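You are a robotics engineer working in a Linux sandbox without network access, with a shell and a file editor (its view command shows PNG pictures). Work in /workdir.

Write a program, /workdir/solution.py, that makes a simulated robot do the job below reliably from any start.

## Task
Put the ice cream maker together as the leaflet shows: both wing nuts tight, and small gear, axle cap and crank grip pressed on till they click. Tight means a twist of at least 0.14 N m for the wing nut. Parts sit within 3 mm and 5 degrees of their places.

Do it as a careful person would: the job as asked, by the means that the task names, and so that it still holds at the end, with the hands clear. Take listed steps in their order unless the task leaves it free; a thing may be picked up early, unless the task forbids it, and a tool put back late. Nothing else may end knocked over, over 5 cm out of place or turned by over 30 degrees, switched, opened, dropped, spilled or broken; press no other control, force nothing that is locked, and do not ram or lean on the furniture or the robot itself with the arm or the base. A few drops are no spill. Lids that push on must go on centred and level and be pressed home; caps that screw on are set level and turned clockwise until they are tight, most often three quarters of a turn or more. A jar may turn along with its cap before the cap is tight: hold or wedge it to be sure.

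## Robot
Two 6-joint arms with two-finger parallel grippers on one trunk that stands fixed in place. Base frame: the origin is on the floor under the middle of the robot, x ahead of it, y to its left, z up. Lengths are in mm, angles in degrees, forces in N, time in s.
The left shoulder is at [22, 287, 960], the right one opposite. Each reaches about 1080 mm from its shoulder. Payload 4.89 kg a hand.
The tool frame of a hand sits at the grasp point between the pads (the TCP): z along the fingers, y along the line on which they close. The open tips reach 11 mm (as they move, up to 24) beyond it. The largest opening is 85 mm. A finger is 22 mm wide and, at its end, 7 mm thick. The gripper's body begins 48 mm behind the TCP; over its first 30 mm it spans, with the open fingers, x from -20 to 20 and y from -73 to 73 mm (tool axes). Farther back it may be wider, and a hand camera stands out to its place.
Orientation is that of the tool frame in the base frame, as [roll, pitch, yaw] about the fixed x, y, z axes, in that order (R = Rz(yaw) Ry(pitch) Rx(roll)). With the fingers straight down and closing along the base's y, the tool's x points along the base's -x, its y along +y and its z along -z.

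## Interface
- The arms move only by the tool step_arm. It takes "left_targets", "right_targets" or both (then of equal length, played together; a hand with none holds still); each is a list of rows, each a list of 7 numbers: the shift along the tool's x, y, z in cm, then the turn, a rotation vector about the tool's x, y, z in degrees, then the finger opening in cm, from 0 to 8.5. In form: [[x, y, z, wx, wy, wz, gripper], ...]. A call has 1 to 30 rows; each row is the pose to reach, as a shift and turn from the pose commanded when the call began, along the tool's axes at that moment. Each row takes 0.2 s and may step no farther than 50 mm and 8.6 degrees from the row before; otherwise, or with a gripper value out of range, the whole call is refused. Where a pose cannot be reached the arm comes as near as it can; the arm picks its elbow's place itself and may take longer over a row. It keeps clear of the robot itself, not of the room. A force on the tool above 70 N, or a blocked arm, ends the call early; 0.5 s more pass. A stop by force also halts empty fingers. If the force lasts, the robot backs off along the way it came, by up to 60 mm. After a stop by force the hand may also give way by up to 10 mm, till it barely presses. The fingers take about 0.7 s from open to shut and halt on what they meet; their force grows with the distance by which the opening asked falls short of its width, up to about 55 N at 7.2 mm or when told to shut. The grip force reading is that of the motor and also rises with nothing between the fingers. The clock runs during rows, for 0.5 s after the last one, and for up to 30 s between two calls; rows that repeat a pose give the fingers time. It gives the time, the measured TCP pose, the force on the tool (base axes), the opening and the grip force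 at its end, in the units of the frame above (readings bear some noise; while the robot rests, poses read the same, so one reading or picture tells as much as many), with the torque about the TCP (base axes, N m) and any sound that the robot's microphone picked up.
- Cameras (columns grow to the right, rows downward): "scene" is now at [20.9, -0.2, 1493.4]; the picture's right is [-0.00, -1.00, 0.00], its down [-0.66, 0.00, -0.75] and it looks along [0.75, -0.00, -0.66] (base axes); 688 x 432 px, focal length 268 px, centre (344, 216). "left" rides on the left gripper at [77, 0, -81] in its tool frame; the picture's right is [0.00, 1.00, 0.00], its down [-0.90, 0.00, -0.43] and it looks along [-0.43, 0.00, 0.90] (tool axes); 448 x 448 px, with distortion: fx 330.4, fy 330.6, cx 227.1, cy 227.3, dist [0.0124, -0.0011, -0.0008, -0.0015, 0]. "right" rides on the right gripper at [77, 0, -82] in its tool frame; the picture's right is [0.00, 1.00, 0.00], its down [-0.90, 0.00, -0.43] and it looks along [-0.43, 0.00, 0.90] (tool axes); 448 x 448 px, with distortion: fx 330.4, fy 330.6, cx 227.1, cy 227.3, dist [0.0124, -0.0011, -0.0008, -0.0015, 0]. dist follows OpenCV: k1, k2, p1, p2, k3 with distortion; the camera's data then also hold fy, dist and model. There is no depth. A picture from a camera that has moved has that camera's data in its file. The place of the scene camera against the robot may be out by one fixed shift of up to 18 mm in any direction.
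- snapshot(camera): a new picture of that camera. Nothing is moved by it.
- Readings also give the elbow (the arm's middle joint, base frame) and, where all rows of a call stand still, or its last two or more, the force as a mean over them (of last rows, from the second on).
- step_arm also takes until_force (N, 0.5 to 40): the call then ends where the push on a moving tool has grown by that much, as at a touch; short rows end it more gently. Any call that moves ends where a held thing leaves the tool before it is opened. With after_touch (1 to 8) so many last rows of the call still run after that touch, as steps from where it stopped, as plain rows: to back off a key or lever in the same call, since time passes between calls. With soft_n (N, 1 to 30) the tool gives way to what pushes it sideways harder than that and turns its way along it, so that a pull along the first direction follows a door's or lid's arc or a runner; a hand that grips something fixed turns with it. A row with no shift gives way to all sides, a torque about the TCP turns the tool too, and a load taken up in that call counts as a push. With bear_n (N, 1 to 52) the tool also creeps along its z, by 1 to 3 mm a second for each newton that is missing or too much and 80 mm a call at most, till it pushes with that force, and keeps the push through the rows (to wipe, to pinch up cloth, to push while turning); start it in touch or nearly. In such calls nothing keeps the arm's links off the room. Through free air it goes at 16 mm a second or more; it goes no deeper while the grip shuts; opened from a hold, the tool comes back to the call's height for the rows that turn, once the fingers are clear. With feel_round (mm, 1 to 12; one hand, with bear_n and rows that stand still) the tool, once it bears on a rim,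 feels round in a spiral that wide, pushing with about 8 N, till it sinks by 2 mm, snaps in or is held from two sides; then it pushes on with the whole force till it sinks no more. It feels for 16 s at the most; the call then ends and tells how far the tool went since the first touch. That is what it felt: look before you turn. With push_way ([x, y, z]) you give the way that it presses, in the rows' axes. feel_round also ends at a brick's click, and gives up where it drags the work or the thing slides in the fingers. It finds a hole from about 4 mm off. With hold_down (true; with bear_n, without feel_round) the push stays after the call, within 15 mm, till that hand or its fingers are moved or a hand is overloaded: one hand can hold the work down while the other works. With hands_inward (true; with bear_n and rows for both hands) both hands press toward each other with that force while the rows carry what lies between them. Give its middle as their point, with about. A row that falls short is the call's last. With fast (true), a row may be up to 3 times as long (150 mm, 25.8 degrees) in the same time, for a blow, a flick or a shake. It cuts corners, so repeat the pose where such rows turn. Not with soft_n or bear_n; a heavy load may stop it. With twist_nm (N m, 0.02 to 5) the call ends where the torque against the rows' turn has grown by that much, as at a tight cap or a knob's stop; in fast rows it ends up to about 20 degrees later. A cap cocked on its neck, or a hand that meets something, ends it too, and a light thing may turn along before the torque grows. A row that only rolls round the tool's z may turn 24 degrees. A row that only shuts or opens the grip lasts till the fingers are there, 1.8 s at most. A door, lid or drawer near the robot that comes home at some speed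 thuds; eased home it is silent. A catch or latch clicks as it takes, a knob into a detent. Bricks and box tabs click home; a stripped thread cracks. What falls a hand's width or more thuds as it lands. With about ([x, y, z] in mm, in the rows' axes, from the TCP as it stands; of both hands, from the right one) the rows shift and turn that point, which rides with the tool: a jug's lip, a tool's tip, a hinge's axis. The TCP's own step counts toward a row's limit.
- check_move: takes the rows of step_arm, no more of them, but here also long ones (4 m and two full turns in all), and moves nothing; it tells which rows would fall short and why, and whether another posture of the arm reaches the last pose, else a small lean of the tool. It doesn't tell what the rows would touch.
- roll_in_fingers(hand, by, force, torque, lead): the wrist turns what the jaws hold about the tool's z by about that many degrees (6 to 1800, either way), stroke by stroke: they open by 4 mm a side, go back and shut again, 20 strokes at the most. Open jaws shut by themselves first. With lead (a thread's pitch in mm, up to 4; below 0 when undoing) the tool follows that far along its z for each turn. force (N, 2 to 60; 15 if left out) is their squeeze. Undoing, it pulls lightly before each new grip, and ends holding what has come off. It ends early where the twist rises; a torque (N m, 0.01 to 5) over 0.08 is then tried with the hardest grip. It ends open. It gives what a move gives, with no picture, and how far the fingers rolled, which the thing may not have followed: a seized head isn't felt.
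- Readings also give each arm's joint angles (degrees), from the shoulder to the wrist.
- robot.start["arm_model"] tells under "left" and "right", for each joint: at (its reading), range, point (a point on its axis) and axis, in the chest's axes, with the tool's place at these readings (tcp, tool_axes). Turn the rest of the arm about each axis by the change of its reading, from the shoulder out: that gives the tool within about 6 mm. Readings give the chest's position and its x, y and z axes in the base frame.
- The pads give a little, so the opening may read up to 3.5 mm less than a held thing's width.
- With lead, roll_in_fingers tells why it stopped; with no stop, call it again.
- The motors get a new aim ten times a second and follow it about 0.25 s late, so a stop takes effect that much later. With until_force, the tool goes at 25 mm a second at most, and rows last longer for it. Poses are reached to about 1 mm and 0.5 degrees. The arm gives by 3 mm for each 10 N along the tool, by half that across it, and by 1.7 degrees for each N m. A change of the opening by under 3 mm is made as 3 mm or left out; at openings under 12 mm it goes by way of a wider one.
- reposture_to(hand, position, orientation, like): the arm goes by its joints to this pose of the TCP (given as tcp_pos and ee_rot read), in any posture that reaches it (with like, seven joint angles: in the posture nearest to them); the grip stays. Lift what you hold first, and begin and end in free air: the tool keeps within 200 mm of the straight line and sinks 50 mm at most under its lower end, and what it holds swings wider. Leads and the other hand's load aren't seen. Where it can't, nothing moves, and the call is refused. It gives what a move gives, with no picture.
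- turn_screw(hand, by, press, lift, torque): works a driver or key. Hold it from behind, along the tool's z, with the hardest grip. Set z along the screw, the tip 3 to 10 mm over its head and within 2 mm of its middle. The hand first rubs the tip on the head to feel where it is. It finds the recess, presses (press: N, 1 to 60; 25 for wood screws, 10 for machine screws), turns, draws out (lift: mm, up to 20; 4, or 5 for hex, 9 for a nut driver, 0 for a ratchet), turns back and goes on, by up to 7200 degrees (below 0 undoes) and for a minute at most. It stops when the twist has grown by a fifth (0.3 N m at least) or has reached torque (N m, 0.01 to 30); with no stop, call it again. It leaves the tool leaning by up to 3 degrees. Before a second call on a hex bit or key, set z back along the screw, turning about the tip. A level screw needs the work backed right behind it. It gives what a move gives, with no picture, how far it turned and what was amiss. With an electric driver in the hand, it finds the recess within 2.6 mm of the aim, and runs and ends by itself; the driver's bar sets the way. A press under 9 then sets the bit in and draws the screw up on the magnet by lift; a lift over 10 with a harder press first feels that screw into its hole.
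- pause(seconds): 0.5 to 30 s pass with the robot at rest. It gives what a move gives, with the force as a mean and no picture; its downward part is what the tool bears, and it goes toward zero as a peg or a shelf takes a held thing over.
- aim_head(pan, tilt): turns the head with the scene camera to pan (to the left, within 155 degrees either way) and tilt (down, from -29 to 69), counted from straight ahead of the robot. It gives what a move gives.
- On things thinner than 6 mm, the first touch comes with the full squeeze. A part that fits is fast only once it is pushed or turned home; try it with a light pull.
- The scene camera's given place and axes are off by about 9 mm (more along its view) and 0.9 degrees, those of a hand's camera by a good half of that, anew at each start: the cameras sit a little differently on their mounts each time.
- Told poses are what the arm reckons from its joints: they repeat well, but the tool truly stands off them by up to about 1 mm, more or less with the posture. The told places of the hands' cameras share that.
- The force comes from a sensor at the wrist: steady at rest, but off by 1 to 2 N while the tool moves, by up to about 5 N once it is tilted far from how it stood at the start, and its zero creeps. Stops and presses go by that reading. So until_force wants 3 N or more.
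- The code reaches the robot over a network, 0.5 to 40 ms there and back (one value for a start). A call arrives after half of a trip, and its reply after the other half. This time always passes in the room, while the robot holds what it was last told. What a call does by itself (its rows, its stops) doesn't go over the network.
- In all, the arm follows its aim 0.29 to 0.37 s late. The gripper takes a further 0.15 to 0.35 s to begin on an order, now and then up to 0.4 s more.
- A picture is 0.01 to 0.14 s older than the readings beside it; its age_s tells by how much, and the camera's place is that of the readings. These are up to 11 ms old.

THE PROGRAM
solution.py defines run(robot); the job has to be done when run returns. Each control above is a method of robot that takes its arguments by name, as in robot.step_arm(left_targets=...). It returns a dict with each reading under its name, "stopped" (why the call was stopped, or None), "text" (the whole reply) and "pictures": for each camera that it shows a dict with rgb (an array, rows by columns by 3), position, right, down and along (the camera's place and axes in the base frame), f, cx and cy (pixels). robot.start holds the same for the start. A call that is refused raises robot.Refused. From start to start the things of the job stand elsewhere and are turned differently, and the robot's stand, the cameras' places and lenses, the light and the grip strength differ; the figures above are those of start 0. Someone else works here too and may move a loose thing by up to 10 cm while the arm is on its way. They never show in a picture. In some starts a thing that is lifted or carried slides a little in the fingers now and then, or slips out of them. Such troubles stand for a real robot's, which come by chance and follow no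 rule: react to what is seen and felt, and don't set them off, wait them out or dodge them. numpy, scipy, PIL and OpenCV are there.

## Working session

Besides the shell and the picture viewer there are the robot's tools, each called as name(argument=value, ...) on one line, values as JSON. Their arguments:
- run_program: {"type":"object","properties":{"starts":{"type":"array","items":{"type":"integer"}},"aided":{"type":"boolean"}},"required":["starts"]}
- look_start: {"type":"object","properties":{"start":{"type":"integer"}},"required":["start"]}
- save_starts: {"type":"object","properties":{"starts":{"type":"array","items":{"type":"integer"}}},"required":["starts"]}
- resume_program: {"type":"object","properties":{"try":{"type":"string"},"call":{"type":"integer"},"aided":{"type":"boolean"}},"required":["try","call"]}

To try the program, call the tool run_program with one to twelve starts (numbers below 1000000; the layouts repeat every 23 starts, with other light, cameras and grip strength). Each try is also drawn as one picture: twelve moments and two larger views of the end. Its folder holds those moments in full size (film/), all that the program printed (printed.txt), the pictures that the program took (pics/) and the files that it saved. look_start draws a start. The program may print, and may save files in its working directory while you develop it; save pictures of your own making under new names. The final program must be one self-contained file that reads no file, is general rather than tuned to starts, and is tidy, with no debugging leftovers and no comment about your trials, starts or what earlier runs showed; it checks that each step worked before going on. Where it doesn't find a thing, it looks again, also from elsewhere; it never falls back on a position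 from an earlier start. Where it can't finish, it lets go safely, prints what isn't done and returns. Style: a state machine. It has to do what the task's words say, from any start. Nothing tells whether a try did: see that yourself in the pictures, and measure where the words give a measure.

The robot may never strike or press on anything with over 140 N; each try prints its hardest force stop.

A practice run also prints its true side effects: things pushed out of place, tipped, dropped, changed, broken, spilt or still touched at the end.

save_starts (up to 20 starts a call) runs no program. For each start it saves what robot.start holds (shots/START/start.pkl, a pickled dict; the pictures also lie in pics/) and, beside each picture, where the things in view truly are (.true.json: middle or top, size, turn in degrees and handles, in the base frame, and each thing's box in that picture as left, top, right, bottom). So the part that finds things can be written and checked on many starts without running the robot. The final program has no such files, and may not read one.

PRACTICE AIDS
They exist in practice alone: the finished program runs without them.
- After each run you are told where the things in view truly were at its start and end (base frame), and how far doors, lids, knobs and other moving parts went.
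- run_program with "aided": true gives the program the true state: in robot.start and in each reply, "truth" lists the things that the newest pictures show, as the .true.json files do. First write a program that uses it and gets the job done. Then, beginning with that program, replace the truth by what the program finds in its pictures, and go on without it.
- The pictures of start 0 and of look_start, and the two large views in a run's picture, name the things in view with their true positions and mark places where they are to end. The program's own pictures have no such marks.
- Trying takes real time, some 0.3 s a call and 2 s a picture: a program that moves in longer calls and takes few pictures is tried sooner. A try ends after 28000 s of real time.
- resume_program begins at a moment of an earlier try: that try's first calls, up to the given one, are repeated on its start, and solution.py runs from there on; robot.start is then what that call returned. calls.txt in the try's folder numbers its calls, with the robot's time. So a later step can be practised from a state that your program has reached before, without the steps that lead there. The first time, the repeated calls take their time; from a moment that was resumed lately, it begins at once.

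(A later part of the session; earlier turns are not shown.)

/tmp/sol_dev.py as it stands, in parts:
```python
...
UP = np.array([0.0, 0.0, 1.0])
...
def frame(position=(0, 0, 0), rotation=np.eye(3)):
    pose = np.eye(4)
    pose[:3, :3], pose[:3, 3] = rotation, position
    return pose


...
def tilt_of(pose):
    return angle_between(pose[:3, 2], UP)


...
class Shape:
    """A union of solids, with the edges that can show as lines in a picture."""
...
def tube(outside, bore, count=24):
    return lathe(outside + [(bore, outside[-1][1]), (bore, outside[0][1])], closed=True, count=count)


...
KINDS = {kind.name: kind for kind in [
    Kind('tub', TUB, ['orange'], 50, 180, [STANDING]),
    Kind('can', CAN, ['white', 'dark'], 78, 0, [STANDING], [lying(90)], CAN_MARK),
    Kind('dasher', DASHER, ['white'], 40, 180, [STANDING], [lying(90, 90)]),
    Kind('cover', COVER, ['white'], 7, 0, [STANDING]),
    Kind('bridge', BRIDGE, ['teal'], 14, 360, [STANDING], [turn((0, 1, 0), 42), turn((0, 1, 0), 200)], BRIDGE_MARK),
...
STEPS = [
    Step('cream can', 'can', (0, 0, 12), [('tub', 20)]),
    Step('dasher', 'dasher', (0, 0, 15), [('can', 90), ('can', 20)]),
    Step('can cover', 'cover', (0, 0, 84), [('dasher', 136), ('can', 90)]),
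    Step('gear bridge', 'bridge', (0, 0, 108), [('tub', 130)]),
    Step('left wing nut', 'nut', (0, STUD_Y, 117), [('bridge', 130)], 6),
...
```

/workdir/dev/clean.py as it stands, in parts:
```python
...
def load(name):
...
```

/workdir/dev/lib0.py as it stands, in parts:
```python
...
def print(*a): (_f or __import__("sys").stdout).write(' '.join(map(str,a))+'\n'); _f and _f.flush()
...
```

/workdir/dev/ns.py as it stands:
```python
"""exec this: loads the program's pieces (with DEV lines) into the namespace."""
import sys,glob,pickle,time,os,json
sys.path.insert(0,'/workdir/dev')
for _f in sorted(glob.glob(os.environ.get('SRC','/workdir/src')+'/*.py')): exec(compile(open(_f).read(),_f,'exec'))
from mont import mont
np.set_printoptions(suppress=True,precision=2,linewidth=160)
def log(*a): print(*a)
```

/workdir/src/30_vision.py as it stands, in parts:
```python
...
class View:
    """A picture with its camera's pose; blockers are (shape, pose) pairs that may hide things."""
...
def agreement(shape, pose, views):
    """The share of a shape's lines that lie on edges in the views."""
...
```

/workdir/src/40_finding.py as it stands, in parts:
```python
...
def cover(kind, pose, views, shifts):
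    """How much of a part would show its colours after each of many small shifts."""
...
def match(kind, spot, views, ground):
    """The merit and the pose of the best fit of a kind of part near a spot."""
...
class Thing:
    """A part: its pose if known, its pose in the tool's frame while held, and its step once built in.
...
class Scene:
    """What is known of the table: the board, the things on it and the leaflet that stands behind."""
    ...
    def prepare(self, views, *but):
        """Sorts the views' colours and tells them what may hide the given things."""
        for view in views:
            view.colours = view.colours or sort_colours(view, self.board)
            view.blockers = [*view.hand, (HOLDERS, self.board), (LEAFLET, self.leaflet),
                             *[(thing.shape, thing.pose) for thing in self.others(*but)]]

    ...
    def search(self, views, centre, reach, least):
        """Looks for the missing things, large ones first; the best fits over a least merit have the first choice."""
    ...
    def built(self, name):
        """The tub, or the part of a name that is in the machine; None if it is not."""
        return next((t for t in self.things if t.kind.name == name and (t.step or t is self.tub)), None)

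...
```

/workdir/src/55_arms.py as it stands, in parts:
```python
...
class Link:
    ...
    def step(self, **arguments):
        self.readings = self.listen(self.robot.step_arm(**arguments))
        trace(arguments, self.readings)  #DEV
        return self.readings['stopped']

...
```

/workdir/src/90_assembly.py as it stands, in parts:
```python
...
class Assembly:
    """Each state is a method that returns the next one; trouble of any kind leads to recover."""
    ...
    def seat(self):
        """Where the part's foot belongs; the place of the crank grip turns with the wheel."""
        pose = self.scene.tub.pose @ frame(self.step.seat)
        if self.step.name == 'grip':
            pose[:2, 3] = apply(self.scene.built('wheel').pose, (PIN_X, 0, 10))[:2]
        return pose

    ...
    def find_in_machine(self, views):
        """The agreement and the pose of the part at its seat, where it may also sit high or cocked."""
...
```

```bash
cd /workdir; for s in 324 326 327 330 331 333; do echo "#### $s"; awk '/INJECT/{on=1} /^== choose/{on=0} on' runs/062_start$s/log.txt | grep -E "^(INJECT|   released|check|!!|    truth|    track|== check)" | cut -c1-150; done
```

```text
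#### 324
INJECT can [-0.4  -4.77]
   released at 18.57
== check cream can call 48 time 109.8
check 0.4 off [ 3.62 -1.6   6.09] tilt 0.96 yaw 100.62 #5
    truth cream can [894.0, -102.0, 815.0] yaw -67.0 tilt 7 z [769.0, 860.0]; ice cream maker tub [890.0, -100.0, 824.0] yaw -90.0 tilt 0 z [759.0, 88
!! TROUBLE Trouble('the part is out of place') 
    truth cream can [894.0, -102.0, 815.0] yaw -67.0 tilt 7 z [769.0, 860.0]; ice cream maker tub [890.0, -100.0, 824.0] yaw -90.0 tilt 0 z [759.0, 88
    track [[0.21, 0.47, 0.17, 0.26], [0.0, 0.17, 0.3, 0.3]]
    truth cream can [892.0, -103.0, 935.0] yaw -61.0 tilt 2 z [894.0, 976.0]; ice cream maker tub [890.0, -100.0, 824.0] yaw -90.0 tilt 0 z [759.0, 88
    track [[0.52, 0.54, 0.26, 0.17], [0.0, 0.17, 0.3, 0.3]]
    truth cream can [891.0, -100.0, 825.0] yaw -61.0 tilt 1 z [785.0, 865.0]; ice cream maker tub [890.0, -100.0, 824.0] yaw -90.0 tilt 0 z [759.0, 88
== check cream can call 70 time 154.6
check 0.75 off [-0.07  0.06 -0.33] tilt 0.11 yaw 119.6 #12
    truth cream can [890.0, -100.0, 810.0] yaw -61.0 tilt 0 z [771.0, 849.0]; ice cream maker tub [890.0, -100.0, 824.0] yaw -90.0 tilt 0 z [759.0, 88
INJECT cover [ 0.13 -2.03]
   released at 132.94
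== check can cover call 120 time 257.2
check 0.6 off [-0.43  0.32  1.14] tilt 0.32 yaw 120.45 #32
    truth can cover [890.0, -100.0, 854.0] yaw -65.0 tilt 0 z [843.0, 864.0]; ice cream maker tub [890.0, -100.0, 824.0] yaw -90.0 tilt 0 z [759.0, 88
INJECT wheel [ 1.38 -1.95]
   released at 147.14
== check crank wheel call 303 time 607.1
check 0.1 off [-1.36 -1.27 -0.88] tilt 0.22 yaw 1.19 #80
    truth crank wheel [1042.0, -98.0, 757.0] yaw -156.0 tilt 164 z [730.0, 783.0]; ice cream maker tub [890.0, -100.0, 824.0] yaw -90.0 tilt 0 z [759.
!! TROUBLE Trouble('the part is not in the machine') 
#### 326
INJECT can [-5.24  0.01]
   released at 17.17
== check cream can call 47 time 105.9
check 0.69 off [-1.23  0.28 -0.45] tilt 0.38 yaw 59.59 #5
    truth cream can [840.0, 0.0, 810.0] yaw 73.0 tilt 0 z [771.0, 849.0]; ice cream maker tub [840.0, 0.0, 824.0] yaw -90.0 tilt 0 z [759.0, 889.0]
INJECT cover [-2.05  1.87]
   released at 136.77
== check can cover call 92 time 192.7
check 0.38 off [ 0.06 -1.41 -1.18] tilt 1.52 yaw 90.56 #25
    truth can cover [832.0, -35.0, 860.0] yaw -60.0 tilt 146 z [817.0, 904.0]; ice cream maker tub [840.0, 0.0, 824.0] yaw -90.0 tilt 0 z [759.0, 889.
#### 327
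INJECT can [-5.24 -1.6 ]
   released at 17.69
== check cream can call 47 time 106.1
check 0.73 off [-0.65  0.02 -0.58] tilt 0.27 yaw 75.97 #5
    truth cream can [840.0, -50.0, 810.0] yaw 30.0 tilt 0 z [771.0, 849.0]; ice cream maker tub [840.0, -50.0, 824.0] yaw -90.0 tilt 0 z [759.0, 889.0
INJECT cover [2.44 0.7 ]
   released at 132.16
== check can cover call 92 time 195.4
check 0.62 off [ 0.46 -0.9   0.71] tilt 0.08 yaw 105.62 #25
    truth can cover [840.0, -51.0, 854.0] yaw -71.0 tilt 0 z [843.0, 864.0]; ice cream maker tub [840.0, -50.0, 824.0] yaw -90.0 tilt 0 z [759.0, 889.
INJECT wheel [ 2.11 -0.15]
   released at 142.97
== check crank wheel call 274 time 575.8
check 0.7 off [-0.5   0.06  0.29] tilt 0.06 yaw -1.07 #73
    truth crank wheel [898.0, -50.0, 900.0] yaw -91.0 tilt 0 z [885.0, 915.0]; ice cream maker tub [841.0, -50.0, 824.0] yaw -91.0 tilt 0 z [759.0, 88
#### 330
INJECT can [-1.95  4.08]
   released at 19.77
== check cream can call 48 time 107.2
check 0.42 off [-0.23 -0.86  6.63] tilt 1.81 yaw 92.34 #5
    truth cream can [886.0, 46.0, 815.0] yaw 67.0 tilt 7 z [769.0, 860.0]; ice cream maker tub [890.0, 50.0, 824.0] yaw -90.0 tilt 0 z [759.0, 889.0]
!! TROUBLE Trouble('the part is out of place') 
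    truth cream can [886.0, 46.0, 815.0] yaw 67.0 tilt 7 z [769.0, 860.0]; ice cream maker tub [890.0, 50.0, 824.0] yaw -90.0 tilt 0 z [759.0, 889.0]
    track [[0.18, 0.28, 0.2, 0.22], [0.0, 0.3, 0.17, 0.3]]
    truth cream can [890.0, 43.0, 937.0] yaw 70.0 tilt 5 z [893.0, 981.0]; ice cream maker tub [890.0, 50.0, 824.0] yaw -90.0 tilt 0 z [759.0, 889.0]
    track [[0.16, 0.31, 0.25, 0.24], [0.0, 0.3, 0.3, 0.17]]
    truth cream can [889.0, 43.0, 826.0] yaw 71.0 tilt 5 z [782.0, 869.0]; ice cream maker tub [890.0, 50.0, 824.0] yaw -90.0 tilt 0 z [759.0, 889.0]
    track [[0.18, 0.32, 0.28, 0.24], [0.0, 0.3, 0.3, 0.17]]
    truth cream can [889.0, 44.0, 816.0] yaw 71.0 tilt 5 z [772.0, 860.0]; ice cream maker tub [890.0, 50.0, 824.0] yaw -90.0 tilt 0 z [759.0, 889.0]
== check cream can call 79 time 160.9
check 0.62 off [-1.3  -0.   -0.32] tilt 0.49 yaw 88.99 #14
    truth cream can [890.0, 49.0, 810.0] yaw 69.0 tilt 0 z [771.0, 849.0]; ice cream maker tub [890.0, 49.0, 824.0] yaw -90.0 tilt 0 z [759.0, 889.0]
INJECT cover [-1.35  2.16]
   released at 131.91
== check can cover call 127 time 252.8
check 0.53 off [-0.43  0.44  1.38] tilt 0.57 yaw -149.75 #34
    truth can cover [889.0, 50.0, 854.0] yaw 99.0 tilt 0 z [843.0, 864.0]; ice cream maker tub [890.0, 49.0, 824.0] yaw -90.0 tilt 0 z [759.0, 889.0]
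INJECT wheel [-2.67 -0.18]
   released at 145.95
== check crank wheel call 277 time 552.6
check 0.22 off [-5.3   0.17 13.97] tilt 2.64 yaw 0.75 #81
    truth crank wheel [939.0, 50.0, 919.0] yaw -90.0 tilt 13 z [895.0, 944.0]; ice cream maker tub [890.0, 50.0, 824.0] yaw -90.0 tilt 0 z [759.0, 889
!! TROUBLE Trouble('the part is not in the machine') 
#### 331
INJECT can [-3.93  2.67]
   released at 30.03
== check cream can call 48 time 103.5
check 0.6 off [-8.7  -9.07  4.69] tilt 8.09 yaw 75.43 #5
    truth cream can [835.0, -55.0, 815.0] yaw -48.0 tilt 8 z [770.0, 861.0]; ice cream maker tub [840.0, -50.0, 824.0] yaw -90.0 tilt 0 z [759.0, 889.
!! TROUBLE Trouble('the part is out of place') 
    truth cream can [835.0, -55.0, 815.0] yaw -48.0 tilt 8 z [770.0, 861.0]; ice cream maker tub [840.0, -50.0, 824.0] yaw -90.0 tilt 0 z [759.0, 889.
    track [[0.3, 0.4, 0.23, 0.31], [0.0, 0.17, 0.3, 0.3]]
    truth cream can [842.0, -48.0, 937.0] yaw -69.0 tilt 1 z [897.0, 977.0]; ice cream maker tub [840.0, -50.0, 824.0] yaw -90.0 tilt 0 z [759.0, 889.
    track [[0.34, 0.48, 0.33, 0.25], [0.0, 0.17, 0.3, 0.3]]
    truth cream can [842.0, -49.0, 826.0] yaw -69.0 tilt 1 z [786.0, 866.0]; ice cream maker tub [840.0, -50.0, 824.0] yaw -90.0 tilt 0 z [759.0, 889.
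== check cream can call 68 time 142.1
check 0.77 off [ 0.46  0.46 -0.03] tilt 0.31 yaw -118.18 #12
    truth cream can [840.0, -50.0, 810.0] yaw -67.0 tilt 0 z [771.0, 849.0]; ice cream maker tub [840.0, -50.0, 824.0] yaw -90.0 tilt 0 z [759.0, 889.
INJECT cover [ 2.28 -1.79]
   released at 131.77
== check can cover call 115 time 235.6
check 0.47 off [ 0.75 -0.29  0.91] tilt 0.93 yaw 104.81 #32
    truth can cover [840.0, -51.0, 854.0] yaw 90.0 tilt 0 z [843.0, 864.0]; ice cream maker tub [840.0, -50.0, 824.0] yaw -90.0 tilt 0 z [759.0, 889.0
INJECT wheel [-2.76 -0.07]
   released at 146.45
== check crank wheel call 421 time 932.7
check 0.64 off [-0.1   0.05 17.38] tilt 19.74 yaw 0.25 #121
    truth crank wheel [891.0, -50.0, 916.0] yaw -91.0 tilt 21 z [885.0, 948.0]; ice cream maker tub [839.0, -51.0, 824.0] yaw -89.0 tilt 0 z [759.0, 8
!! TROUBLE Trouble('the part is out of place') 
    truth crank wheel [891.0, -50.0, 916.0] yaw -91.0 tilt 21 z [885.0, 948.0]; ice cream maker tub [839.0, -51.0, 824.0] yaw -89.0 tilt 0 z [759.0, 8
    track [[0.58, 0.58, 0.08, 0.11], [0.0, 0.17, 0.3, 0.3]]
    truth crank wheel [897.0, -49.0, 928.0] yaw -90.0 tilt 1 z [913.0, 944.0]; ice cream maker tub [839.0, -51.0, 824.0] yaw -89.0 tilt 0 z [759.0, 88
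== check crank wheel call 439 time 960.9
check 0.69 off [0.18 0.29 0.45] tilt 0.24 yaw 0.88 #126
    truth crank wheel [897.0, -50.0, 900.0] yaw -89.0 tilt 0 z [885.0, 915.0]; ice cream maker tub [839.0, -51.0, 824.0] yaw -89.0 tilt 0 z [759.0, 88
#### 333
INJECT can [1.56 4.72]
   released at 16.81
== check cream can call 47 time 107.2
check 0.72 off [-0.13  1.02 -0.21] tilt 0.62 yaw 90.58 #5
    truth cream can [890.0, 50.0, 810.0] yaw -73.0 tilt 0 z [771.0, 849.0]; ice cream maker tub [890.0, 50.0, 824.0] yaw -90.0 tilt 0 z [759.0, 889.0]
INJECT cover [-2.7   0.76]
   released at 137.48
== check can cover call 91 time 192.3
check 0.37 off [-0.23 -1.25  0.38] tilt 1.62 yaw 104.66 #25
    truth can cover [907.0, 21.0, 859.0] yaw 176.0 tilt 149 z [818.0, 901.0]; ice cream maker tub [890.0, 50.0, 824.0] yaw -90.0 tilt 0 z [759.0, 889.
```

```bash
cd /workdir && cat dev/notes.py; sed -n '/^def agreement/,/^def [a-z_]*(/p' src/30_vision.py src/40_finding.py; sed -n '/^def slide/,/^def [a-z_]*(/p' src/30_vision.py src/40_finding.py; sed -n 1,42p src/25_parts.py; grep -n "^COVER\|^CAN \|^DASHER" -A3 src/20_shapes.py
```

```text
"""notes.py RUN k k k ...: overlays of noted fits -> /tmp/n.png"""
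exec(open('/workdir/dev/ns.py').read())
run=sorted(glob.glob('/workdir/runs/%s*'%sys.argv[1]))[-1]; N=pickle.load(open(run+'/notes.pkl','rb'))
PIC=dict(zip([int(l.split()[0]) for l in open(run+'/calls.txt') if 'snapshot' in l],sorted([f for f in glob.glob(run+'/pics/*.png') if '/000_' not in f],key=lambda f:int(os.path.basename(f).split('_')[0]))))
def shp(v,f): return Shape((v.astype(float),f.astype(int)))
def view_of(n,pose,tool,hand):
    f=PIC[n[0]][:-4]; j=json.load(open(f+'.json')); j=j.get('camera',j)
    pic=dict(j,rgb=cv2.imread(f+'.png')[...,::-1]); 
    if 'f' not in pic: pic['f']=pic['fx']
    return View(pic,pose,tool,[(shp(v,f_),p) for v,f_,p in hand])
def draw(v,items,size=400,pad=14,dots=True):
    P=np.vstack([v.outline(sh,po,500)[1] for sh,po in items])
    if len(P): c=(P.min(0)+P.max(0))/2; r=(P.max(0)-P.min(0)).max()/2+pad
    else: c,r=np.array([224,224]),224
    if os.environ.get('FULL'): c,r=np.array([224,224]),224
    sc=size/2/r; M=np.array([[-sc,0,size/2+sc*c[0]],[0,-sc,size/2+sc*c[1]]])
    im=cv2.warpAffine(np.ascontiguousarray(v.picture['rgb'][...,::-1]),M,(size,size),flags=cv2.INTER_CUBIC)
    if dots:
        for p in P@M[:,:2].T+M[:,2]: cv2.circle(im,tuple(np.round(p).astype(int)),1 if sc>4 else 0,(255,0,255),-1)
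    return im
if __name__=='__main__' and len(sys.argv)>2:
    ims=[]; S=int(os.environ.get('S',380))
    for k in sys.argv[2:]:
        _,tag,views,items=N[int(k)]
        for vw in views:
            im=draw(view_of(*vw),[(shp(v,f),p) for v,f,p in items],S); cv2.putText(im,'%s %s c%d'%(k,tag,vw[0][0]),(4,16),0,.55,(0,255,255),1); ims.append(im)
    c=min(len(ims),int(os.environ.get('C',4))); ims+=[0*ims[0]]*(-len(ims)%c)
    cv2.imwrite('/tmp/n.png',np.vstack([np.hstack(ims[i:i+c]) for i in range(0,len(ims),c)]))
def agreement(shape, pose, views):
    """The share of a shape's lines that lie on edges in the views."""
    hits, count = 0.0, 12
    for view in views:
        points, pixels, normals = view.outline(shape, pose, 400)
        if len(points) > 3:
            offsets, trust = view.edges_near(pixels, normals, 2)
            hits, count = hits + trust @ np.exp(-offsets ** 2), count + len(points)
    return hits / count


def slide(shape, pose, views, shifts, count=60):
def slide(shape, pose, views, shifts, count=60):
    """How well a shape's lines meet edges after each of many small shifts."""
    total, seen = np.zeros(len(shifts)), 8
    for view in views:
        points, _, normals = view.outline(shape, pose, count)
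        if len(points) < 4:
            continue
        xx, xy, yy = np.moveaxis(look_up(view.lines, view.project(points[:, None] + shifts)[0]), -1, 0)
        nx, ny = normals.T[..., None]
        total, seen = total + ((xx - yy) * (nx * nx - ny * ny) + 4 * xy * nx * ny).sum(axis=0), seen + len(points)
    return total / seen


def track(shape, pose, views, play, shifts, turned_poses=(), doubts=(0.06, 0.06), **how):
# ---------------------------------------------------------------- the kinds of parts

# Colours as logarithms against the mat's: middle and spread of red - green, blue - green and green.
COLOURS = {
    'mat': ((0.0, 0.0, -0.1), (0.04, 0.04, 0.3)),
    'white': ((0.16, 0.11, 0.05), (0.04, 0.05, 0.28)),
    'dark': ((0.22, 0.04, -1.0), (0.07, 0.09, 0.4)),
    'wood': ((0.34, -0.1, 0.05), (0.05, 0.09, 0.13)),
    'tan': ((0.41, -0.26, -0.15), (0.04, 0.1, 0.17)),
    'yellow': ((0.28, -0.26, 0.08), (0.04, 0.13, 0.12)),
    'brass': ((0.33, -0.75, -0.35), (0.1, 0.28, 0.3)),
    'orange': ((0.9, -0.9, -1.1), (0.12, 0.4, 0.45)),
    'red': ((0.95, 0.08, -0.55), (0.3, 0.1, 0.5)),
    'teal': ((-0.45, 0.16, -0.1), (0.2, 0.06, 0.3)),
}

# A kind shows its colours best at level above the ground, and looks the same after a turn by period
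# about its axis (0: after any turn). Its rests are the ways in which it can lie, as turns from standing;
# after a fall, it may also lie in one of its tumbles. Its mark is a detail that counts extra in a fit.
Kind = namedtuple('Kind', 'name shape colours level period rests tumbles mark', defaults=((), None))
STANDING, UPSIDE_DOWN = np.eye(3), turn((1, 0, 0), 180)


def lying(tilt, roll=0):
    return turn((1, 0, 0), tilt) @ turn(UP, roll)


KINDS = {kind.name: kind for kind in [
    Kind('tub', TUB, ['orange'], 50, 180, [STANDING]),
    Kind('can', CAN, ['white', 'dark'], 78, 0, [STANDING], [lying(90)], CAN_MARK),
    Kind('dasher', DASHER, ['white'], 40, 180, [STANDING], [lying(90, 90)]),
    Kind('cover', COVER, ['white'], 7, 0, [STANDING]),
    Kind('bridge', BRIDGE, ['teal'], 14, 360, [STANDING], [turn((0, 1, 0), 42), turn((0, 1, 0), 200)], BRIDGE_MARK),
    Kind('wheel', WHEEL, ['red'], 8, 360, [STANDING], mark=WHEEL_MARK),
    Kind('gear', GEAR, ['yellow', 'brass'], 8, 36, [STANDING], [lying(90)]),
    Kind('bush', BUSH, ['yellow', 'brass'], 12, 0, [STANDING, UPSIDE_DOWN, lying(70), lying(90)]),
    Kind('spacer', SPACER, ['dark'], 8, 0, [STANDING, lying(90)]),
    Kind('cap', CAP, ['white'], 11, 0, [STANDING, lying(90)], [UPSIDE_DOWN]),
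    Kind('grip', GRIP, ['wood', 'tan'], 15, 0, [STANDING, lying(86)]),
    Kind('nut', NUT, ['yellow', 'brass'], 7, 180,
         [STANDING, lying(90), lying(90, 17), lying(90, -17), lying(121), lying(148)], [UPSIDE_DOWN]),
]}
57:CAN = Shape(lathe([(42.3, 0), (42.6, 77), (39.9, 78.2), (41.3, 2)], count=48), tube([(8.3, 2), (8.3, 8)], 5.5))
58:DASHER = Shape(post(4.8, 0, 121), *[box((-2, 2), (-36.5, 36.5), z) for z in ((5, 14), (29.5, 38), (53, 61.5))],
59-               *both_ends(box((-2, 2), (28.5, 36.5), (5, 61.5))))
60:COVER = Shape(tube([(40, 0), (40, 5.3), (44.3, 5.3), (44.3, 7.1), (11.7, 11.5), (11.7, 21.5)], 5, 48))
61-BRIDGE = Shape(prism([(-14, -87.7), (14, -87.7), (14, -20), (64.8, -12.5), (69.8, -7.8), (69.8, 7.8), (64.8, 12.5),
62-                      (14, 20), (14, 87.7), (-14, 87.7)], 0, 8.7, (0, 0)),
63-               *both_ends(box((14, 26.7), (63, 87.7), (0, 8.7)), box((-26.7, -14), (63, 87.7), (0, 8.7)),
```

```bash
cd /workdir && S=380 C=4 python3 dev/notes.py 062_start326 25 && cp /tmp/n.png /tmp/n1.png && S=380 C=4 python3 dev/notes.py 062_start331 32 && python3 -c "
import cv2,numpy as np
cv2.imwrite('/tmp/n.png',np.hstack([cv2.imread('/tmp/n1.png'),cv2.imread('/tmp/n.png')]))"; sed -n '/^class Scene/,/    def grounds/p' src/40_finding.py; sed -n 76,86p src/20_shapes.py; grep -n "mark" src/[3-9]*.py; sed -n 1,12p src/40_finding.py; nproc
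```

```text
class Scene:
    """What is known of the table: the board, the things on it and the leaflet that stands behind."""

    def __init__(self, board):
        self.board, self.ground, self.leaflet = board, bare_ground(board), shifted(board, (215, 0, -BOARD_HEIGHT))
        self.things = [Thing(kind) for kind in [*KINDS.values(), KINDS['nut']]]
        self.tub, self.doubts = self.things[0], []

    def others(self, *but):
        return [thing for thing in self.things if thing.pose is not None and thing not in but]

    def missing(self):
        return [thing for thing in self.things if thing.pose is None and thing.held is None]

    def doubt(self, thing):
        """Counts a part as lost, and whatever is found in its place as suspect."""
        self.doubts.append(thing.middle)
        thing.lose(thing.middle)

    def relief(self, *but):
        return self.ground.with_points(*[apply(thing.pose, thing.skin) for thing in self.others(*but)])

    def prepare(self, views, *but):
        """Sorts the views' colours and tells them what may hide the given things."""
        for view in views:
            view.colours = view.colours or sort_colours(view, self.board)
            view.blockers = [*view.hand, (HOLDERS, self.board), (LEAFLET, self.leaflet),
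                             *[(thing.shape, thing.pose) for thing in self.others(*but)]]

    def grounds(self, thing):
# The tub with the bridge on its studs.
BRIDGE_SEAT = frame(UP * 108)
FRAME = Shape((TUB.vertices, TUB.faces), placed((BRIDGE.vertices, BRIDGE.faces), BRIDGE_SEAT))

# Details that tell a part from the same one turned round, or that show well on a faint one.
CAN_MARK = Shape(lathe([(42.6, 77), (39.9, 78.2), (41.2, 77)], closed=True, count=48))
BRIDGE_MARK = Shape(post(4.7, 8.7, 39, (AXLE_X, 0)))
WHEEL_MARK = Shape(post(3.9, 10, 30, (PIN_X, 0)), rod(6.7, 9.9, 10, (-24, 0)))
src/40_finding.py:142:    marked = agreement(kind.mark, pose, views) if kind.mark else 0
src/40_finding.py:143:    return agreement(kind.shape, pose, views) + 0.4 * (cover(kind, pose, views, np.zeros((1, 3)))[0] + marked)
# ---------------------------------------------------------------- finding things

BOARD_TOP, CELL = 759.0, 2.0
SURE, FOUND = 0.66, 0.5  # merits of a fit, from its edges and colours
SEEN, GLIMPSED = 0.28, 0.2  # agreements of its edges alone
FAINT = ('can', 'dasher')  # bare steel shows few edges
PLAY = {'dasher': (1, 4), 'nut': (1, 10), 'gear': (0.05, 5), 'wheel': (0.3, 2), 'grip': (1, 1)}  # lean, spin


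class Relief:
    """The heights of the table and of what stands on it, on a grid about the board."""

2
```

View /tmp/n.png

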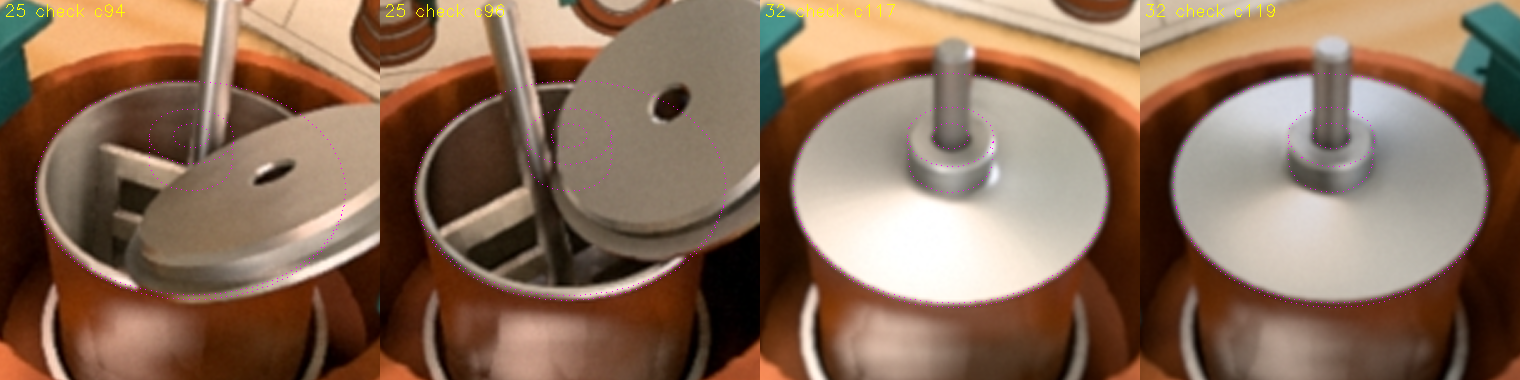

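```bash
cd /workdir && sed -n 118,144p src/40_finding.py; cat > dev/t_absent.py <<'EOF'
"""Scores of each step's check with its part present, and absent (views of the check before)."""
exec(open('/workdir/dev/ns.py').read())
import re
def log(*a): pass
def truth(*a): pass
def note(*a): pass
def shp(v,f): return Shape((v.astype(float),f.astype(int)))
HUB=Shape(tube([(11.7,11.5),(11.7,21.5)],5,48))
def cases(run):
    N=pickle.load(open(run+'/notes.pkl','rb')); L=open(run+'/log.txt').read().split('\n')
    PIC=dict(zip([int(l.split()[0]) for l in open(run+'/calls.txt') if 'snapshot' in l],sorted([f for f in glob.glob(run+'/pics/*.png') if '/000_' not in f],key=lambda f:int(os.path.basename(f).split('_')[0]))))
    def view_of(n,pose,tool,hand):
        f=PIC[n[0]][:-4]; j=json.load(open(f+'.json')); pic=dict(j,rgb=cv2.imread(f+'.png')[...,::-1])
        return View(pic,pose,tool,[(shp(v,f_),p) for v,f_,p in hand])
    title=tub=None; scene=None; used={}
    for i,l in enumerate(L):
        if l.startswith('== '): title=re.match(r'== \w+ (.*) call',l).group(1)
        if l.startswith('machine'): tub=N[int(l.split('#')[-1])][3][0][2]
        if l.startswith('check'):
            nxt=next((m for m in L[i+1:] if m.startswith(('==','!!'))),'')
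            if not nxt.startswith('== choose'): continue
            _,_,views,items=N[int(l.split('#')[-1])]
            if scene is None: scene=Scene(frame(tub[:3,3]-(50,0,0)))
            scene.tub.pose=tub; k=[s.title for s in STEPS].index(title); st=STEPS[k]
            if k not in used: used[k]=next(t for t in scene.things if t.kind.name==st.name and t.step is None)
            t=used[k]; t.pose,t.step,t.done=items[0][2],st,True
            yield scene,k,t,(lambda views=views:[view_of(*v) for v in views]),float(l.split()[1])
if __name__=='__main__':
    out=[]
    for run in sorted(sum([glob.glob('/workdir/runs/'+g) for g in sys.argv[2:]],[])):
        if not os.path.exists(run+'/notes.pkl'): continue
        try:
            for scene,k,t,mk,score in cases(run):
                vs=mk(); scene.prepare(vs,t); z=np.zeros((1,3))
                out.append((run[14:],k,1,score,cover(t.kind,t.pose,vs,z)[0],agreement(HUB,t.pose,vs) if k==2 else 0,0,0))
                if k+1<len(STEPS) and not any(x.step==STEPS[k+1] for x in scene.things) and (k<10 or scene.built('wheel')):
                    job=Assembly.__new__(Assembly); job.scene=scene; job.step=STEPS[k+1]
                    job.thing=Thing(KINDS[job.step.name]); job.thing.pose=job.seat()@frame(UP*job.step.proud)
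                    s,p=job.find_in_machine(vs); off=(p-job.seat())[:3,3]
                    ok=not(np.hypot(*off[:2])>3 or off[2]>job.step.proud+2.5 or tilt_of(p)>5)
                    out.append((run[14:],k+1,0,s,cover(job.thing.kind,p,vs,z)[0],agreement(HUB,p,vs) if k==1 else 0,ok,off[2]))
        except Exception as e: print(run,repr(e))
    pickle.dump(out,open(sys.argv[1],'wb'))
EOF
(OMP_NUM_THREADS=1 timeout 280 python3 dev/t_absent.py /tmp/a1.pkl '049*' '061*' '052*' &  OMP_NUM_THREADS=1 timeout 280 python3 dev/t_absent.py /tmp/a2.pkl '038*' '032*' '062*'; wait)
cat > /tmp/r.py <<'EOF'
import pickle,numpy as np
O=pickle.load(open('/tmp/a1.pkl','rb'))+pickle.load(open('/tmp/a2.pkl','rb'))
names='can dasher cover bridge nutL nutR bush spacer gear wheel cap grip'.split()
q=lambda x:'%.2f %.2f %.2f %.2f'%(x.min(),np.percentile(x,10),np.median(x),x.max())
for k in range(12):
    for pres in (1,0):
        A=np.array([o[3:] for o in O if o[1]==k and o[2]==pres],float)
        if len(A): print('%-7s'%names[k],'present' if pres else 'absent ',len(A),'| edges',q(A[:,0]),'| colour',q(A[:,1]),('| hub '+q(A[:,2])) if k==2 else '', '' if pres else '| seen %d, passes %d'%((A[:,0]>.28).sum(),((A[:,0]>.28)&(A[:,3]>0)).sum()))
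EOF
python3 /tmp/r.py
```

```text
def headings(kind, rest, step):
    """A rest of a kind of part under all headings that look different."""
    period = kind.period if abs(rest[2, 2]) > 0.99 else 360
    return [turn(UP, yaw) @ rest for yaw in np.linspace(0, period, max(round(period / step), 1), endpoint=False)]


def resting(shape, rotation, spot, level):
    """The pose of a turned shape with its middle over a spot and its lowest point on a level."""
    middle = rotation @ shape.skin(200).mean(axis=0)
    return frame((spot[0] - middle[0], spot[1] - middle[1], level - (shape.vertices @ rotation[2]).min()), rotation)


def turned_over(shape, pose):
    return pose @ frame(2 * shape.middle, UPSIDE_DOWN)


def facing_views(views, spot, radius):
    """The four nearest views that show a thing of some radius at a spot."""
    shown = [view for view in views if in_sight(view, spot + lattice((1, 1, 0), 1) * max(8, radius / 3)).mean() > 0.4]
    return sorted(shown, key=lambda view: np.linalg.norm(view.eye - spot))[:4]


def merit(kind, pose, views):
    marked = agreement(kind.mark, pose, views) if kind.mark else 0
    return agreement(kind.shape, pose, views) + 0.4 * (cover(kind, pose, views, np.zeros((1, 3)))[0] + marked)

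can     present 56 | edges 0.53 0.60 0.71 0.77 | colour 0.07 0.11 0.15 0.26  
dasher  present 56 | edges 0.40 0.43 0.54 0.67 | colour 0.11 0.13 0.17 0.25  
dasher  absent  56 | edges 0.04 0.05 0.16 0.26 | colour 0.00 0.00 0.03 0.10  | seen 0, passes 0
cover   present 44 | edges 0.37 0.50 0.56 0.66 | colour 0.37 0.72 0.77 0.83 | hub 0.07 0.22 0.27 0.37 
cover   absent  56 | edges 0.34 0.36 0.40 0.44 | colour 0.01 0.04 0.08 0.18 | hub 0.01 0.02 0.03 0.09 | seen 56, passes 56
bridge  present 41 | edges 0.47 0.50 0.58 0.65 | colour 0.74 0.76 0.77 0.81  
bridge  absent  44 | edges 0.08 0.08 0.11 0.33 | colour 0.00 0.00 0.15 0.23  | seen 4, passes 0
nutL    present 31 | edges 0.44 0.49 0.57 0.65 | colour 0.41 0.47 0.51 0.59  
nutL    absent  41 | edges 0.06 0.08 0.14 0.21 | colour 0.00 0.00 0.00 0.06  | seen 0, passes 0
nutR    present 30 | edges 0.45 0.50 0.57 0.70 | colour 0.45 0.47 0.51 0.60  
nutR    absent  31 | edges 0.00 0.13 0.18 0.29 | colour 0.00 0.00 0.02 0.12  | seen 1, passes 0
bush    present 34 | edges 0.51 0.60 0.67 0.75 | colour 0.47 0.49 0.57 0.66  
bush    absent  30 | edges 0.13 0.16 0.20 0.30 | colour 0.00 0.00 0.00 0.00  | seen 3, passes 0
spacer  present 33 | edges 0.40 0.45 0.49 0.64 | colour 0.02 0.03 0.05 0.10  
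spacer  absent  34 | edges 0.11 0.13 0.17 0.36 | colour 0.00 0.00 0.02 0.08  | seen 10, passes 0
gear    present 33 | edges 0.50 0.55 0.65 0.76 | colour 0.41 0.43 0.53 0.71  
gear    absent  33 | edges 0.08 0.09 0.10 0.14 | colour 0.03 0.03 0.05 0.17  | seen 0, passes 0
wheel   present 32 | edges 0.48 0.49 0.63 0.74 | colour 0.39 0.58 0.61 0.70  
wheel   absent  33 | edges 0.05 0.07 0.10 0.14 | colour 0.00 0.01 0.02 0.09  | seen 0, passes 0
cap     present 29 | edges 0.63 0.66 0.74 0.86 | colour 0.00 0.00 0.15 0.34  
cap     absent  32 | edges 0.11 0.13 0.19 0.28 | colour 0.00 0.00 0.03 0.12  | seen 2, passes 0
grip    present 29 | edges 0.39 0.44 0.48 0.62 | colour 0.02 0.05 0.23 0.46  
grip    absent  29 | edges 0.10 0.14 0.19 0.31 | colour 0.03 0.04 0.22 0.50  | seen 2, passes 0
```

```bash
cd /workdir && python3 - <<'EOF'
import pickle,numpy as np
O=pickle.load(open('/tmp/a1.pkl','rb'))+pickle.load(open('/tmp/a2.pkl','rb'))
print('cover present, lowest colour:',[(o[0],round(o[3],2),round(o[4],2),round(o[5],2)) for o in sorted([o for o in O if o[1]==2 and o[2]],key=lambda o:o[4])[:6]])
print('phantoms:',[(o[1],round(o[3],2),round(o[4],2),round(o[7],1)) for o in O if not o[2] and o[1]!=2 and o[3]>.28])
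EOF
sed -n '/^def cover/,/^def [a-z_]*(/p' src/40_finding.py; sed -n '/^def sort_colours/,/^def [a-z_]*(/p' src/40_finding.py
echo "--- real 'out of place' checks in all logs"; for f in runs/0[2-6]*/log.txt; do awk -v f=$f '/^== check/{t=$3" "$4} /^check/{c=$0; getline tr} /^!! TROUBLE.*out of place/{split(f,a,"/"); print a[2], t, substr(c,1,52), "|", substr(tr,10,62)}' $f; done | grep -v "gear bridge" | cut -c1-170
```

```text
cover present, lowest colour: [('062_start333', 0.37, np.float64(0.37), np.float64(0.07)), ('062_start326', 0.38, np.float64(0.41), np.float64(0.11)), ('049_start294', 0.6, np.float64(0.68), np.float64(0.24)), ('061_start333', 0.63, np.float64(0.7), np.float64(0.33)), ('049_start291', 0.55, np.float64(0.72), np.float64(0.29)), ('038_start275', 0.6, np.float64(0.73), np.float64(0.3))]
phantoms: [(3, np.float64(0.33), np.float64(0.0), np.float64(24.5)), (7, np.float64(0.29), np.float64(0.06), np.float64(13.1)), (10, np.float64(0.28), np.float64(0.03), np.float64(9.1)), (7, np.float64(0.31), np.float64(0.04), np.float64(12.5)), (7, np.float64(0.29), np.float64(0.01), np.float64(0.5)), (6, np.float64(0.3), np.float64(0.0), np.float64(0.7)), (7, np.float64(0.3), np.float64(0.02), np.float64(2.0)), (11, np.float64(0.31), np.float64(0.05), np.float64(5.9)), (3, np.float64(0.29), np.float64(0.01), np.float64(19.7)), (7, np.float64(0.29), np.float64(0.06), np.float64(9.6)), (11, np.float64(0.29), np.float64(0.12), np.float64(-1.3)), (3, np.float64(0.29), np.float64(0.0), np.float64(22.8)), (7, np.float64(0.31), np.float64(0.01), np.float64(-0.3)), (7, np.float64(0.29), np.float64(0.04), np.float64(7.7)), (6, np.float64(0.29), np.float64(0.0), np.float64(-1.1)), (7, np.float64(0.36), np.float64(0.0), np.float64(-0.8)), (3, np.float64(0.3), np.float64(0.0),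 np.float64(23.5)), (7, np.float64(0.35), np.float64(0.0), np.float64(0.2)), (7, np.float64(0.28), np.float64(0.01), np.float64(0.9)), (5, np.float64(0.29), np.float64(0.01), np.float64(1.4)), (6, np.float64(0.29), np.float64(0.0), np.float64(-1.2)), (10, np.float64(0.28), np.float64(0.0), np.float64(4.2))]
def cover(kind, pose, views, shifts):
    """How much of a part would show its colours after each of many small shifts."""
    points = apply(pose, kind.shape.middle + 0.88 * (kind.shape.skin(36) - kind.shape.middle))
    total, seen = np.zeros(len(shifts)), 10
    for view in views:
        shown = points[in_sight(view, points)]
        if len(shown):
            pixels = view.project(shown[:, None] + shifts)[0]
            total = total + sum(look_up(view.colours[name], pixels).sum(axis=0) for name in kind.colours) / 255
            seen += len(shown)
    return total / seen


def hints(kind, views, ground, relief, centre, reach, count):
def sort_colours(view, board):
    """For each known colour, how likely each pixel has it; the mat in the picture sets the balance."""
    logs = np.log(view.smooth + 8)
    pixels = view.project(apply(board, lattice((130, 400, 0), 10)))[0]
    samples = look_up(logs, pixels[None])[0, view.inside(pixels)]
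    green = samples[:, 1] - samples[:, 0] - abs(samples[:, 1] - samples[:, 2] - 0.15) / 2
    if len(samples) > 30:
        samples = samples[(green > np.percentile(green, 80) - 0.1) & (green < np.percentile(green, 80) + 0.05)]
        logs = logs - np.median(samples, axis=0)
    else:
        logs = logs - np.median(logs, axis=(0, 1)) + COLOURS['wood'][0] @ np.array([[1, 0, 0], [0, 0, 1], [1, 1, 1]])
    tones = (logs @ np.array([[1, 0, 0], [-1, -1, 1], [0, 1, 0]])).astype(np.float32)
    odds = {name: (1 + np.sum(((tones - np.float32(middle)) / np.float32(spread)) ** 2, axis=-1) / 5) ** -4
            / np.float32(np.prod(spread)) for name, (middle, spread) in COLOURS.items()}
    total = sum(odds.values()) + 0.2
    return {name: (255 * chance / total).astype(np.uint8) for name, chance in odds.items()}


def likeness(view, kind):
--- real 'out of place' checks in all logs
025_start122 axle cap check 0.28 off [-4.23 -1.72  6.92] tilt 2.2 yaw -149 |  axle cap [893.0, -3.0, 909.0] yaw 108.0 tilt 33 z [897.0, 922
027_start163 axle cap check 0.61 off [ 0.67 -2.99  1.67] tilt 0.42 yaw -12 |  axle cap [948.0, -104.0, 905.0] yaw 166.0 tilt 0 z [897.0, 91
030_start192 small gear check 0.56 off [ 0.31 -0.62  4.03] tilt 0.95 yaw -14 |  small gear [979.0, -26.0, 891.0] yaw 52.0 tilt 0 z [886.0, 89
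030_start192 small gear check 0.56 off [0.29 0.42 5.25] tilt 0.6 yaw -146.45 |  small gear [978.0, -25.0, 891.0] yaw 52.0 tilt 0 z [886.0, 89
030_start192 small gear check 0.58 off [ 2.74  0.06 13.53] tilt 1.16 yaw -14 |  small gear [978.0, -25.0, 891.0] yaw 52.0 tilt 0 z [886.0, 89
035_start254 can cover check 0.53 off [0.05 0.21 2.6 ] tilt 0.93 yaw 105.81 |  can cover [841.0, 0.0, 854.0] yaw -168.0 tilt 0 z [843.0, 864
057_start303 dasher call check 0.6 off [-1.19  1.24  1.51] tilt 12.06 yaw 176 |  dasher [826.0, 0.0, 834.0] yaw 87.0 tilt 12 z [773.0, 895.0];
057_start305 dasher call check 0.6 off [1.06 1.61 2.07] tilt 14.59 yaw -178.2 |  dasher [876.0, 49.0, 834.0] yaw 92.0 tilt 14 z [773.0, 894.0]
057_start307 dasher call check 0.63 off [12.44  0.82  3.95] tilt 1.67 yaw -0. |  dasher [904.0, 50.0, 838.0] yaw 90.0 tilt 2 z [777.0, 900.0];
057_start309 dasher call check 0.53 off [ 1.26 -0.56  0.9 ] tilt 11.51 yaw -3 |  dasher [853.0, 98.0, 834.0] yaw 86.0 tilt 12 z [774.0, 894.0]
057_start311 dasher call check 0.48 off [-9.86  0.28  6.72] tilt 22.58 yaw -1 |  dasher [904.0, 0.0, 834.0] yaw -90.0 tilt 22 z [776.0, 893.0]
057_start313 dasher call check 0.45 off [ 8.62  5.74 11.87] tilt 1.44 yaw 178 |  dasher [854.0, 99.0, 839.0] yaw 89.0 tilt 1 z [778.0, 899.0];
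057_start315 dasher call check 0.53 off [8.7  0.01 2.81] tilt 21.7 yaw 178.94 |  dasher [825.0, -50.0, 834.0] yaw 89.0 tilt 22 z [776.0, 893.0
057_start318 dasher call check 0.46 off [9.56 4.15 0.49] tilt 22.47 yaw 177.2 |  dasher [825.0, -1.0, 834.0] yaw 92.0 tilt 23 z [776.0, 892.0]
057_start321 dasher call check 0.48 off [ 1.13 -0.46  1.54] tilt 12.27 yaw -3 |  dasher [854.0, 99.0, 834.0] yaw 87.0 tilt 13 z [774.0, 894.0]
057_start322 dasher call check 0.59 off [ 1.68 -0.47  0.88] tilt 11.32 yaw -1 |  dasher [853.0, -50.0, 834.0] yaw 89.0 tilt 12 z [773.0, 895.0
062_start324 cream can check 0.4 off [ 3.62 -1.6   6.09] tilt 0.96 yaw 100. |  cream can [894.0, -102.0, 815.0] yaw -67.0 tilt 7 z [769.0, 8
062_start330 cream can check 0.42 off [-0.23 -0.86  6.63] tilt 1.81 yaw 92. |  cream can [886.0, 46.0, 815.0] yaw 67.0 tilt 7 z [769.0, 860.
062_start331 cream can check 0.6 off [-8.7  -9.07  4.69] tilt 8.09 yaw 75.4 |  cream can [835.0, -55.0, 815.0] yaw -48.0 tilt 8 z [770.0, 86
062_start331 wheel spacer check 0.4 off [ 0.74 -0.18  1.7 ] tilt 7.84 yaw -177 |  wheel spacer [896.0, -51.0, 880.0] yaw -115.0 tilt 0 z [876.0
062_start331 crank wheel check 0.64 off [-0.1   0.05 17.38] tilt 19.74 yaw 0. |  crank wheel [891.0, -50.0, 916.0] yaw -91.0 tilt 21 z [885.0,
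```

```bash
cd /workdir && python3 - <<'EOF'
import pickle,numpy as np,glob,re,collections
O=pickle.load(open('/tmp/a1.pkl','rb'))+pickle.load(open('/tmp/a2.pkl','rb'))
m=lambda p:np.sort([o[3]+.4*o[4] for o in O if o[1]==2 and o[2]==p]).round(2)
print('cover merit present',m(1)[:8],'absent',m(0)[-4:])
R=[]
for f in sorted(glob.glob('/workdir/runs/0[2-6]*/log.txt')):
    w=None; cur=None
    for l in open(f):
        if l.startswith('plan') and ' w ' in l: w=float(l.split(' w ')[1].split()[0])
        if l.startswith('=='):
            st=l.split()[1]
            if st in('line_up','set_down') and cur is None: cur=[f.split('/')[3],' '.join(l.split()[2:4]),w,[]]
            elif st in('check','choose') and cur: R.append(cur); cur=None
            elif st not in('line_up','set_down','insert'): cur=None
        if cur and l.startswith('    . '): cur[3].append(float(re.search(r' w([\d.]+) ',l).group(1)))
X=sorted([(min(r[3])/r[2],r[0],r[1],r[2],min(r[3])) for r in R if r[3] and r[2]])
print(len(X)); [print('%.2f'%x[0],*x[1:]) for x in X[:16]]
EOF
```

```text
cover merit present [0.52 0.55 0.79 0.82 0.82 0.83 0.84 0.84] absent [0.46 0.47 0.47 0.47]
1878
0.00 032_start241 right wing 9.2 0.0
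0.00 057_start303 right wing 34.0 0.0
0.00 057_start313 left wing 34.0 0.0
0.42 028_start170 right wing 32.0 13.3
0.47 026_start150 cream can 4.5 2.1
0.50 038_start282 left wing 32.0 16.0
0.61 049_start291 small gear 34.3 20.8
0.71 032_start236 cream can 4.5 3.2
0.74 057_start315 left wing 18.0 13.3
0.77 057_start301 left wing 12.0 9.2
0.80 062_start331 cream can 4.5 3.6
0.86 032_start236 right wing 10.0 8.6
0.87 025_start130 cream can 4.5 3.9
0.87 025_start130 cream can 4.5 3.9
0.87 025_start133 cream can 4.5 3.9
0.87 026_start151 cream can 4.5 3.9
```

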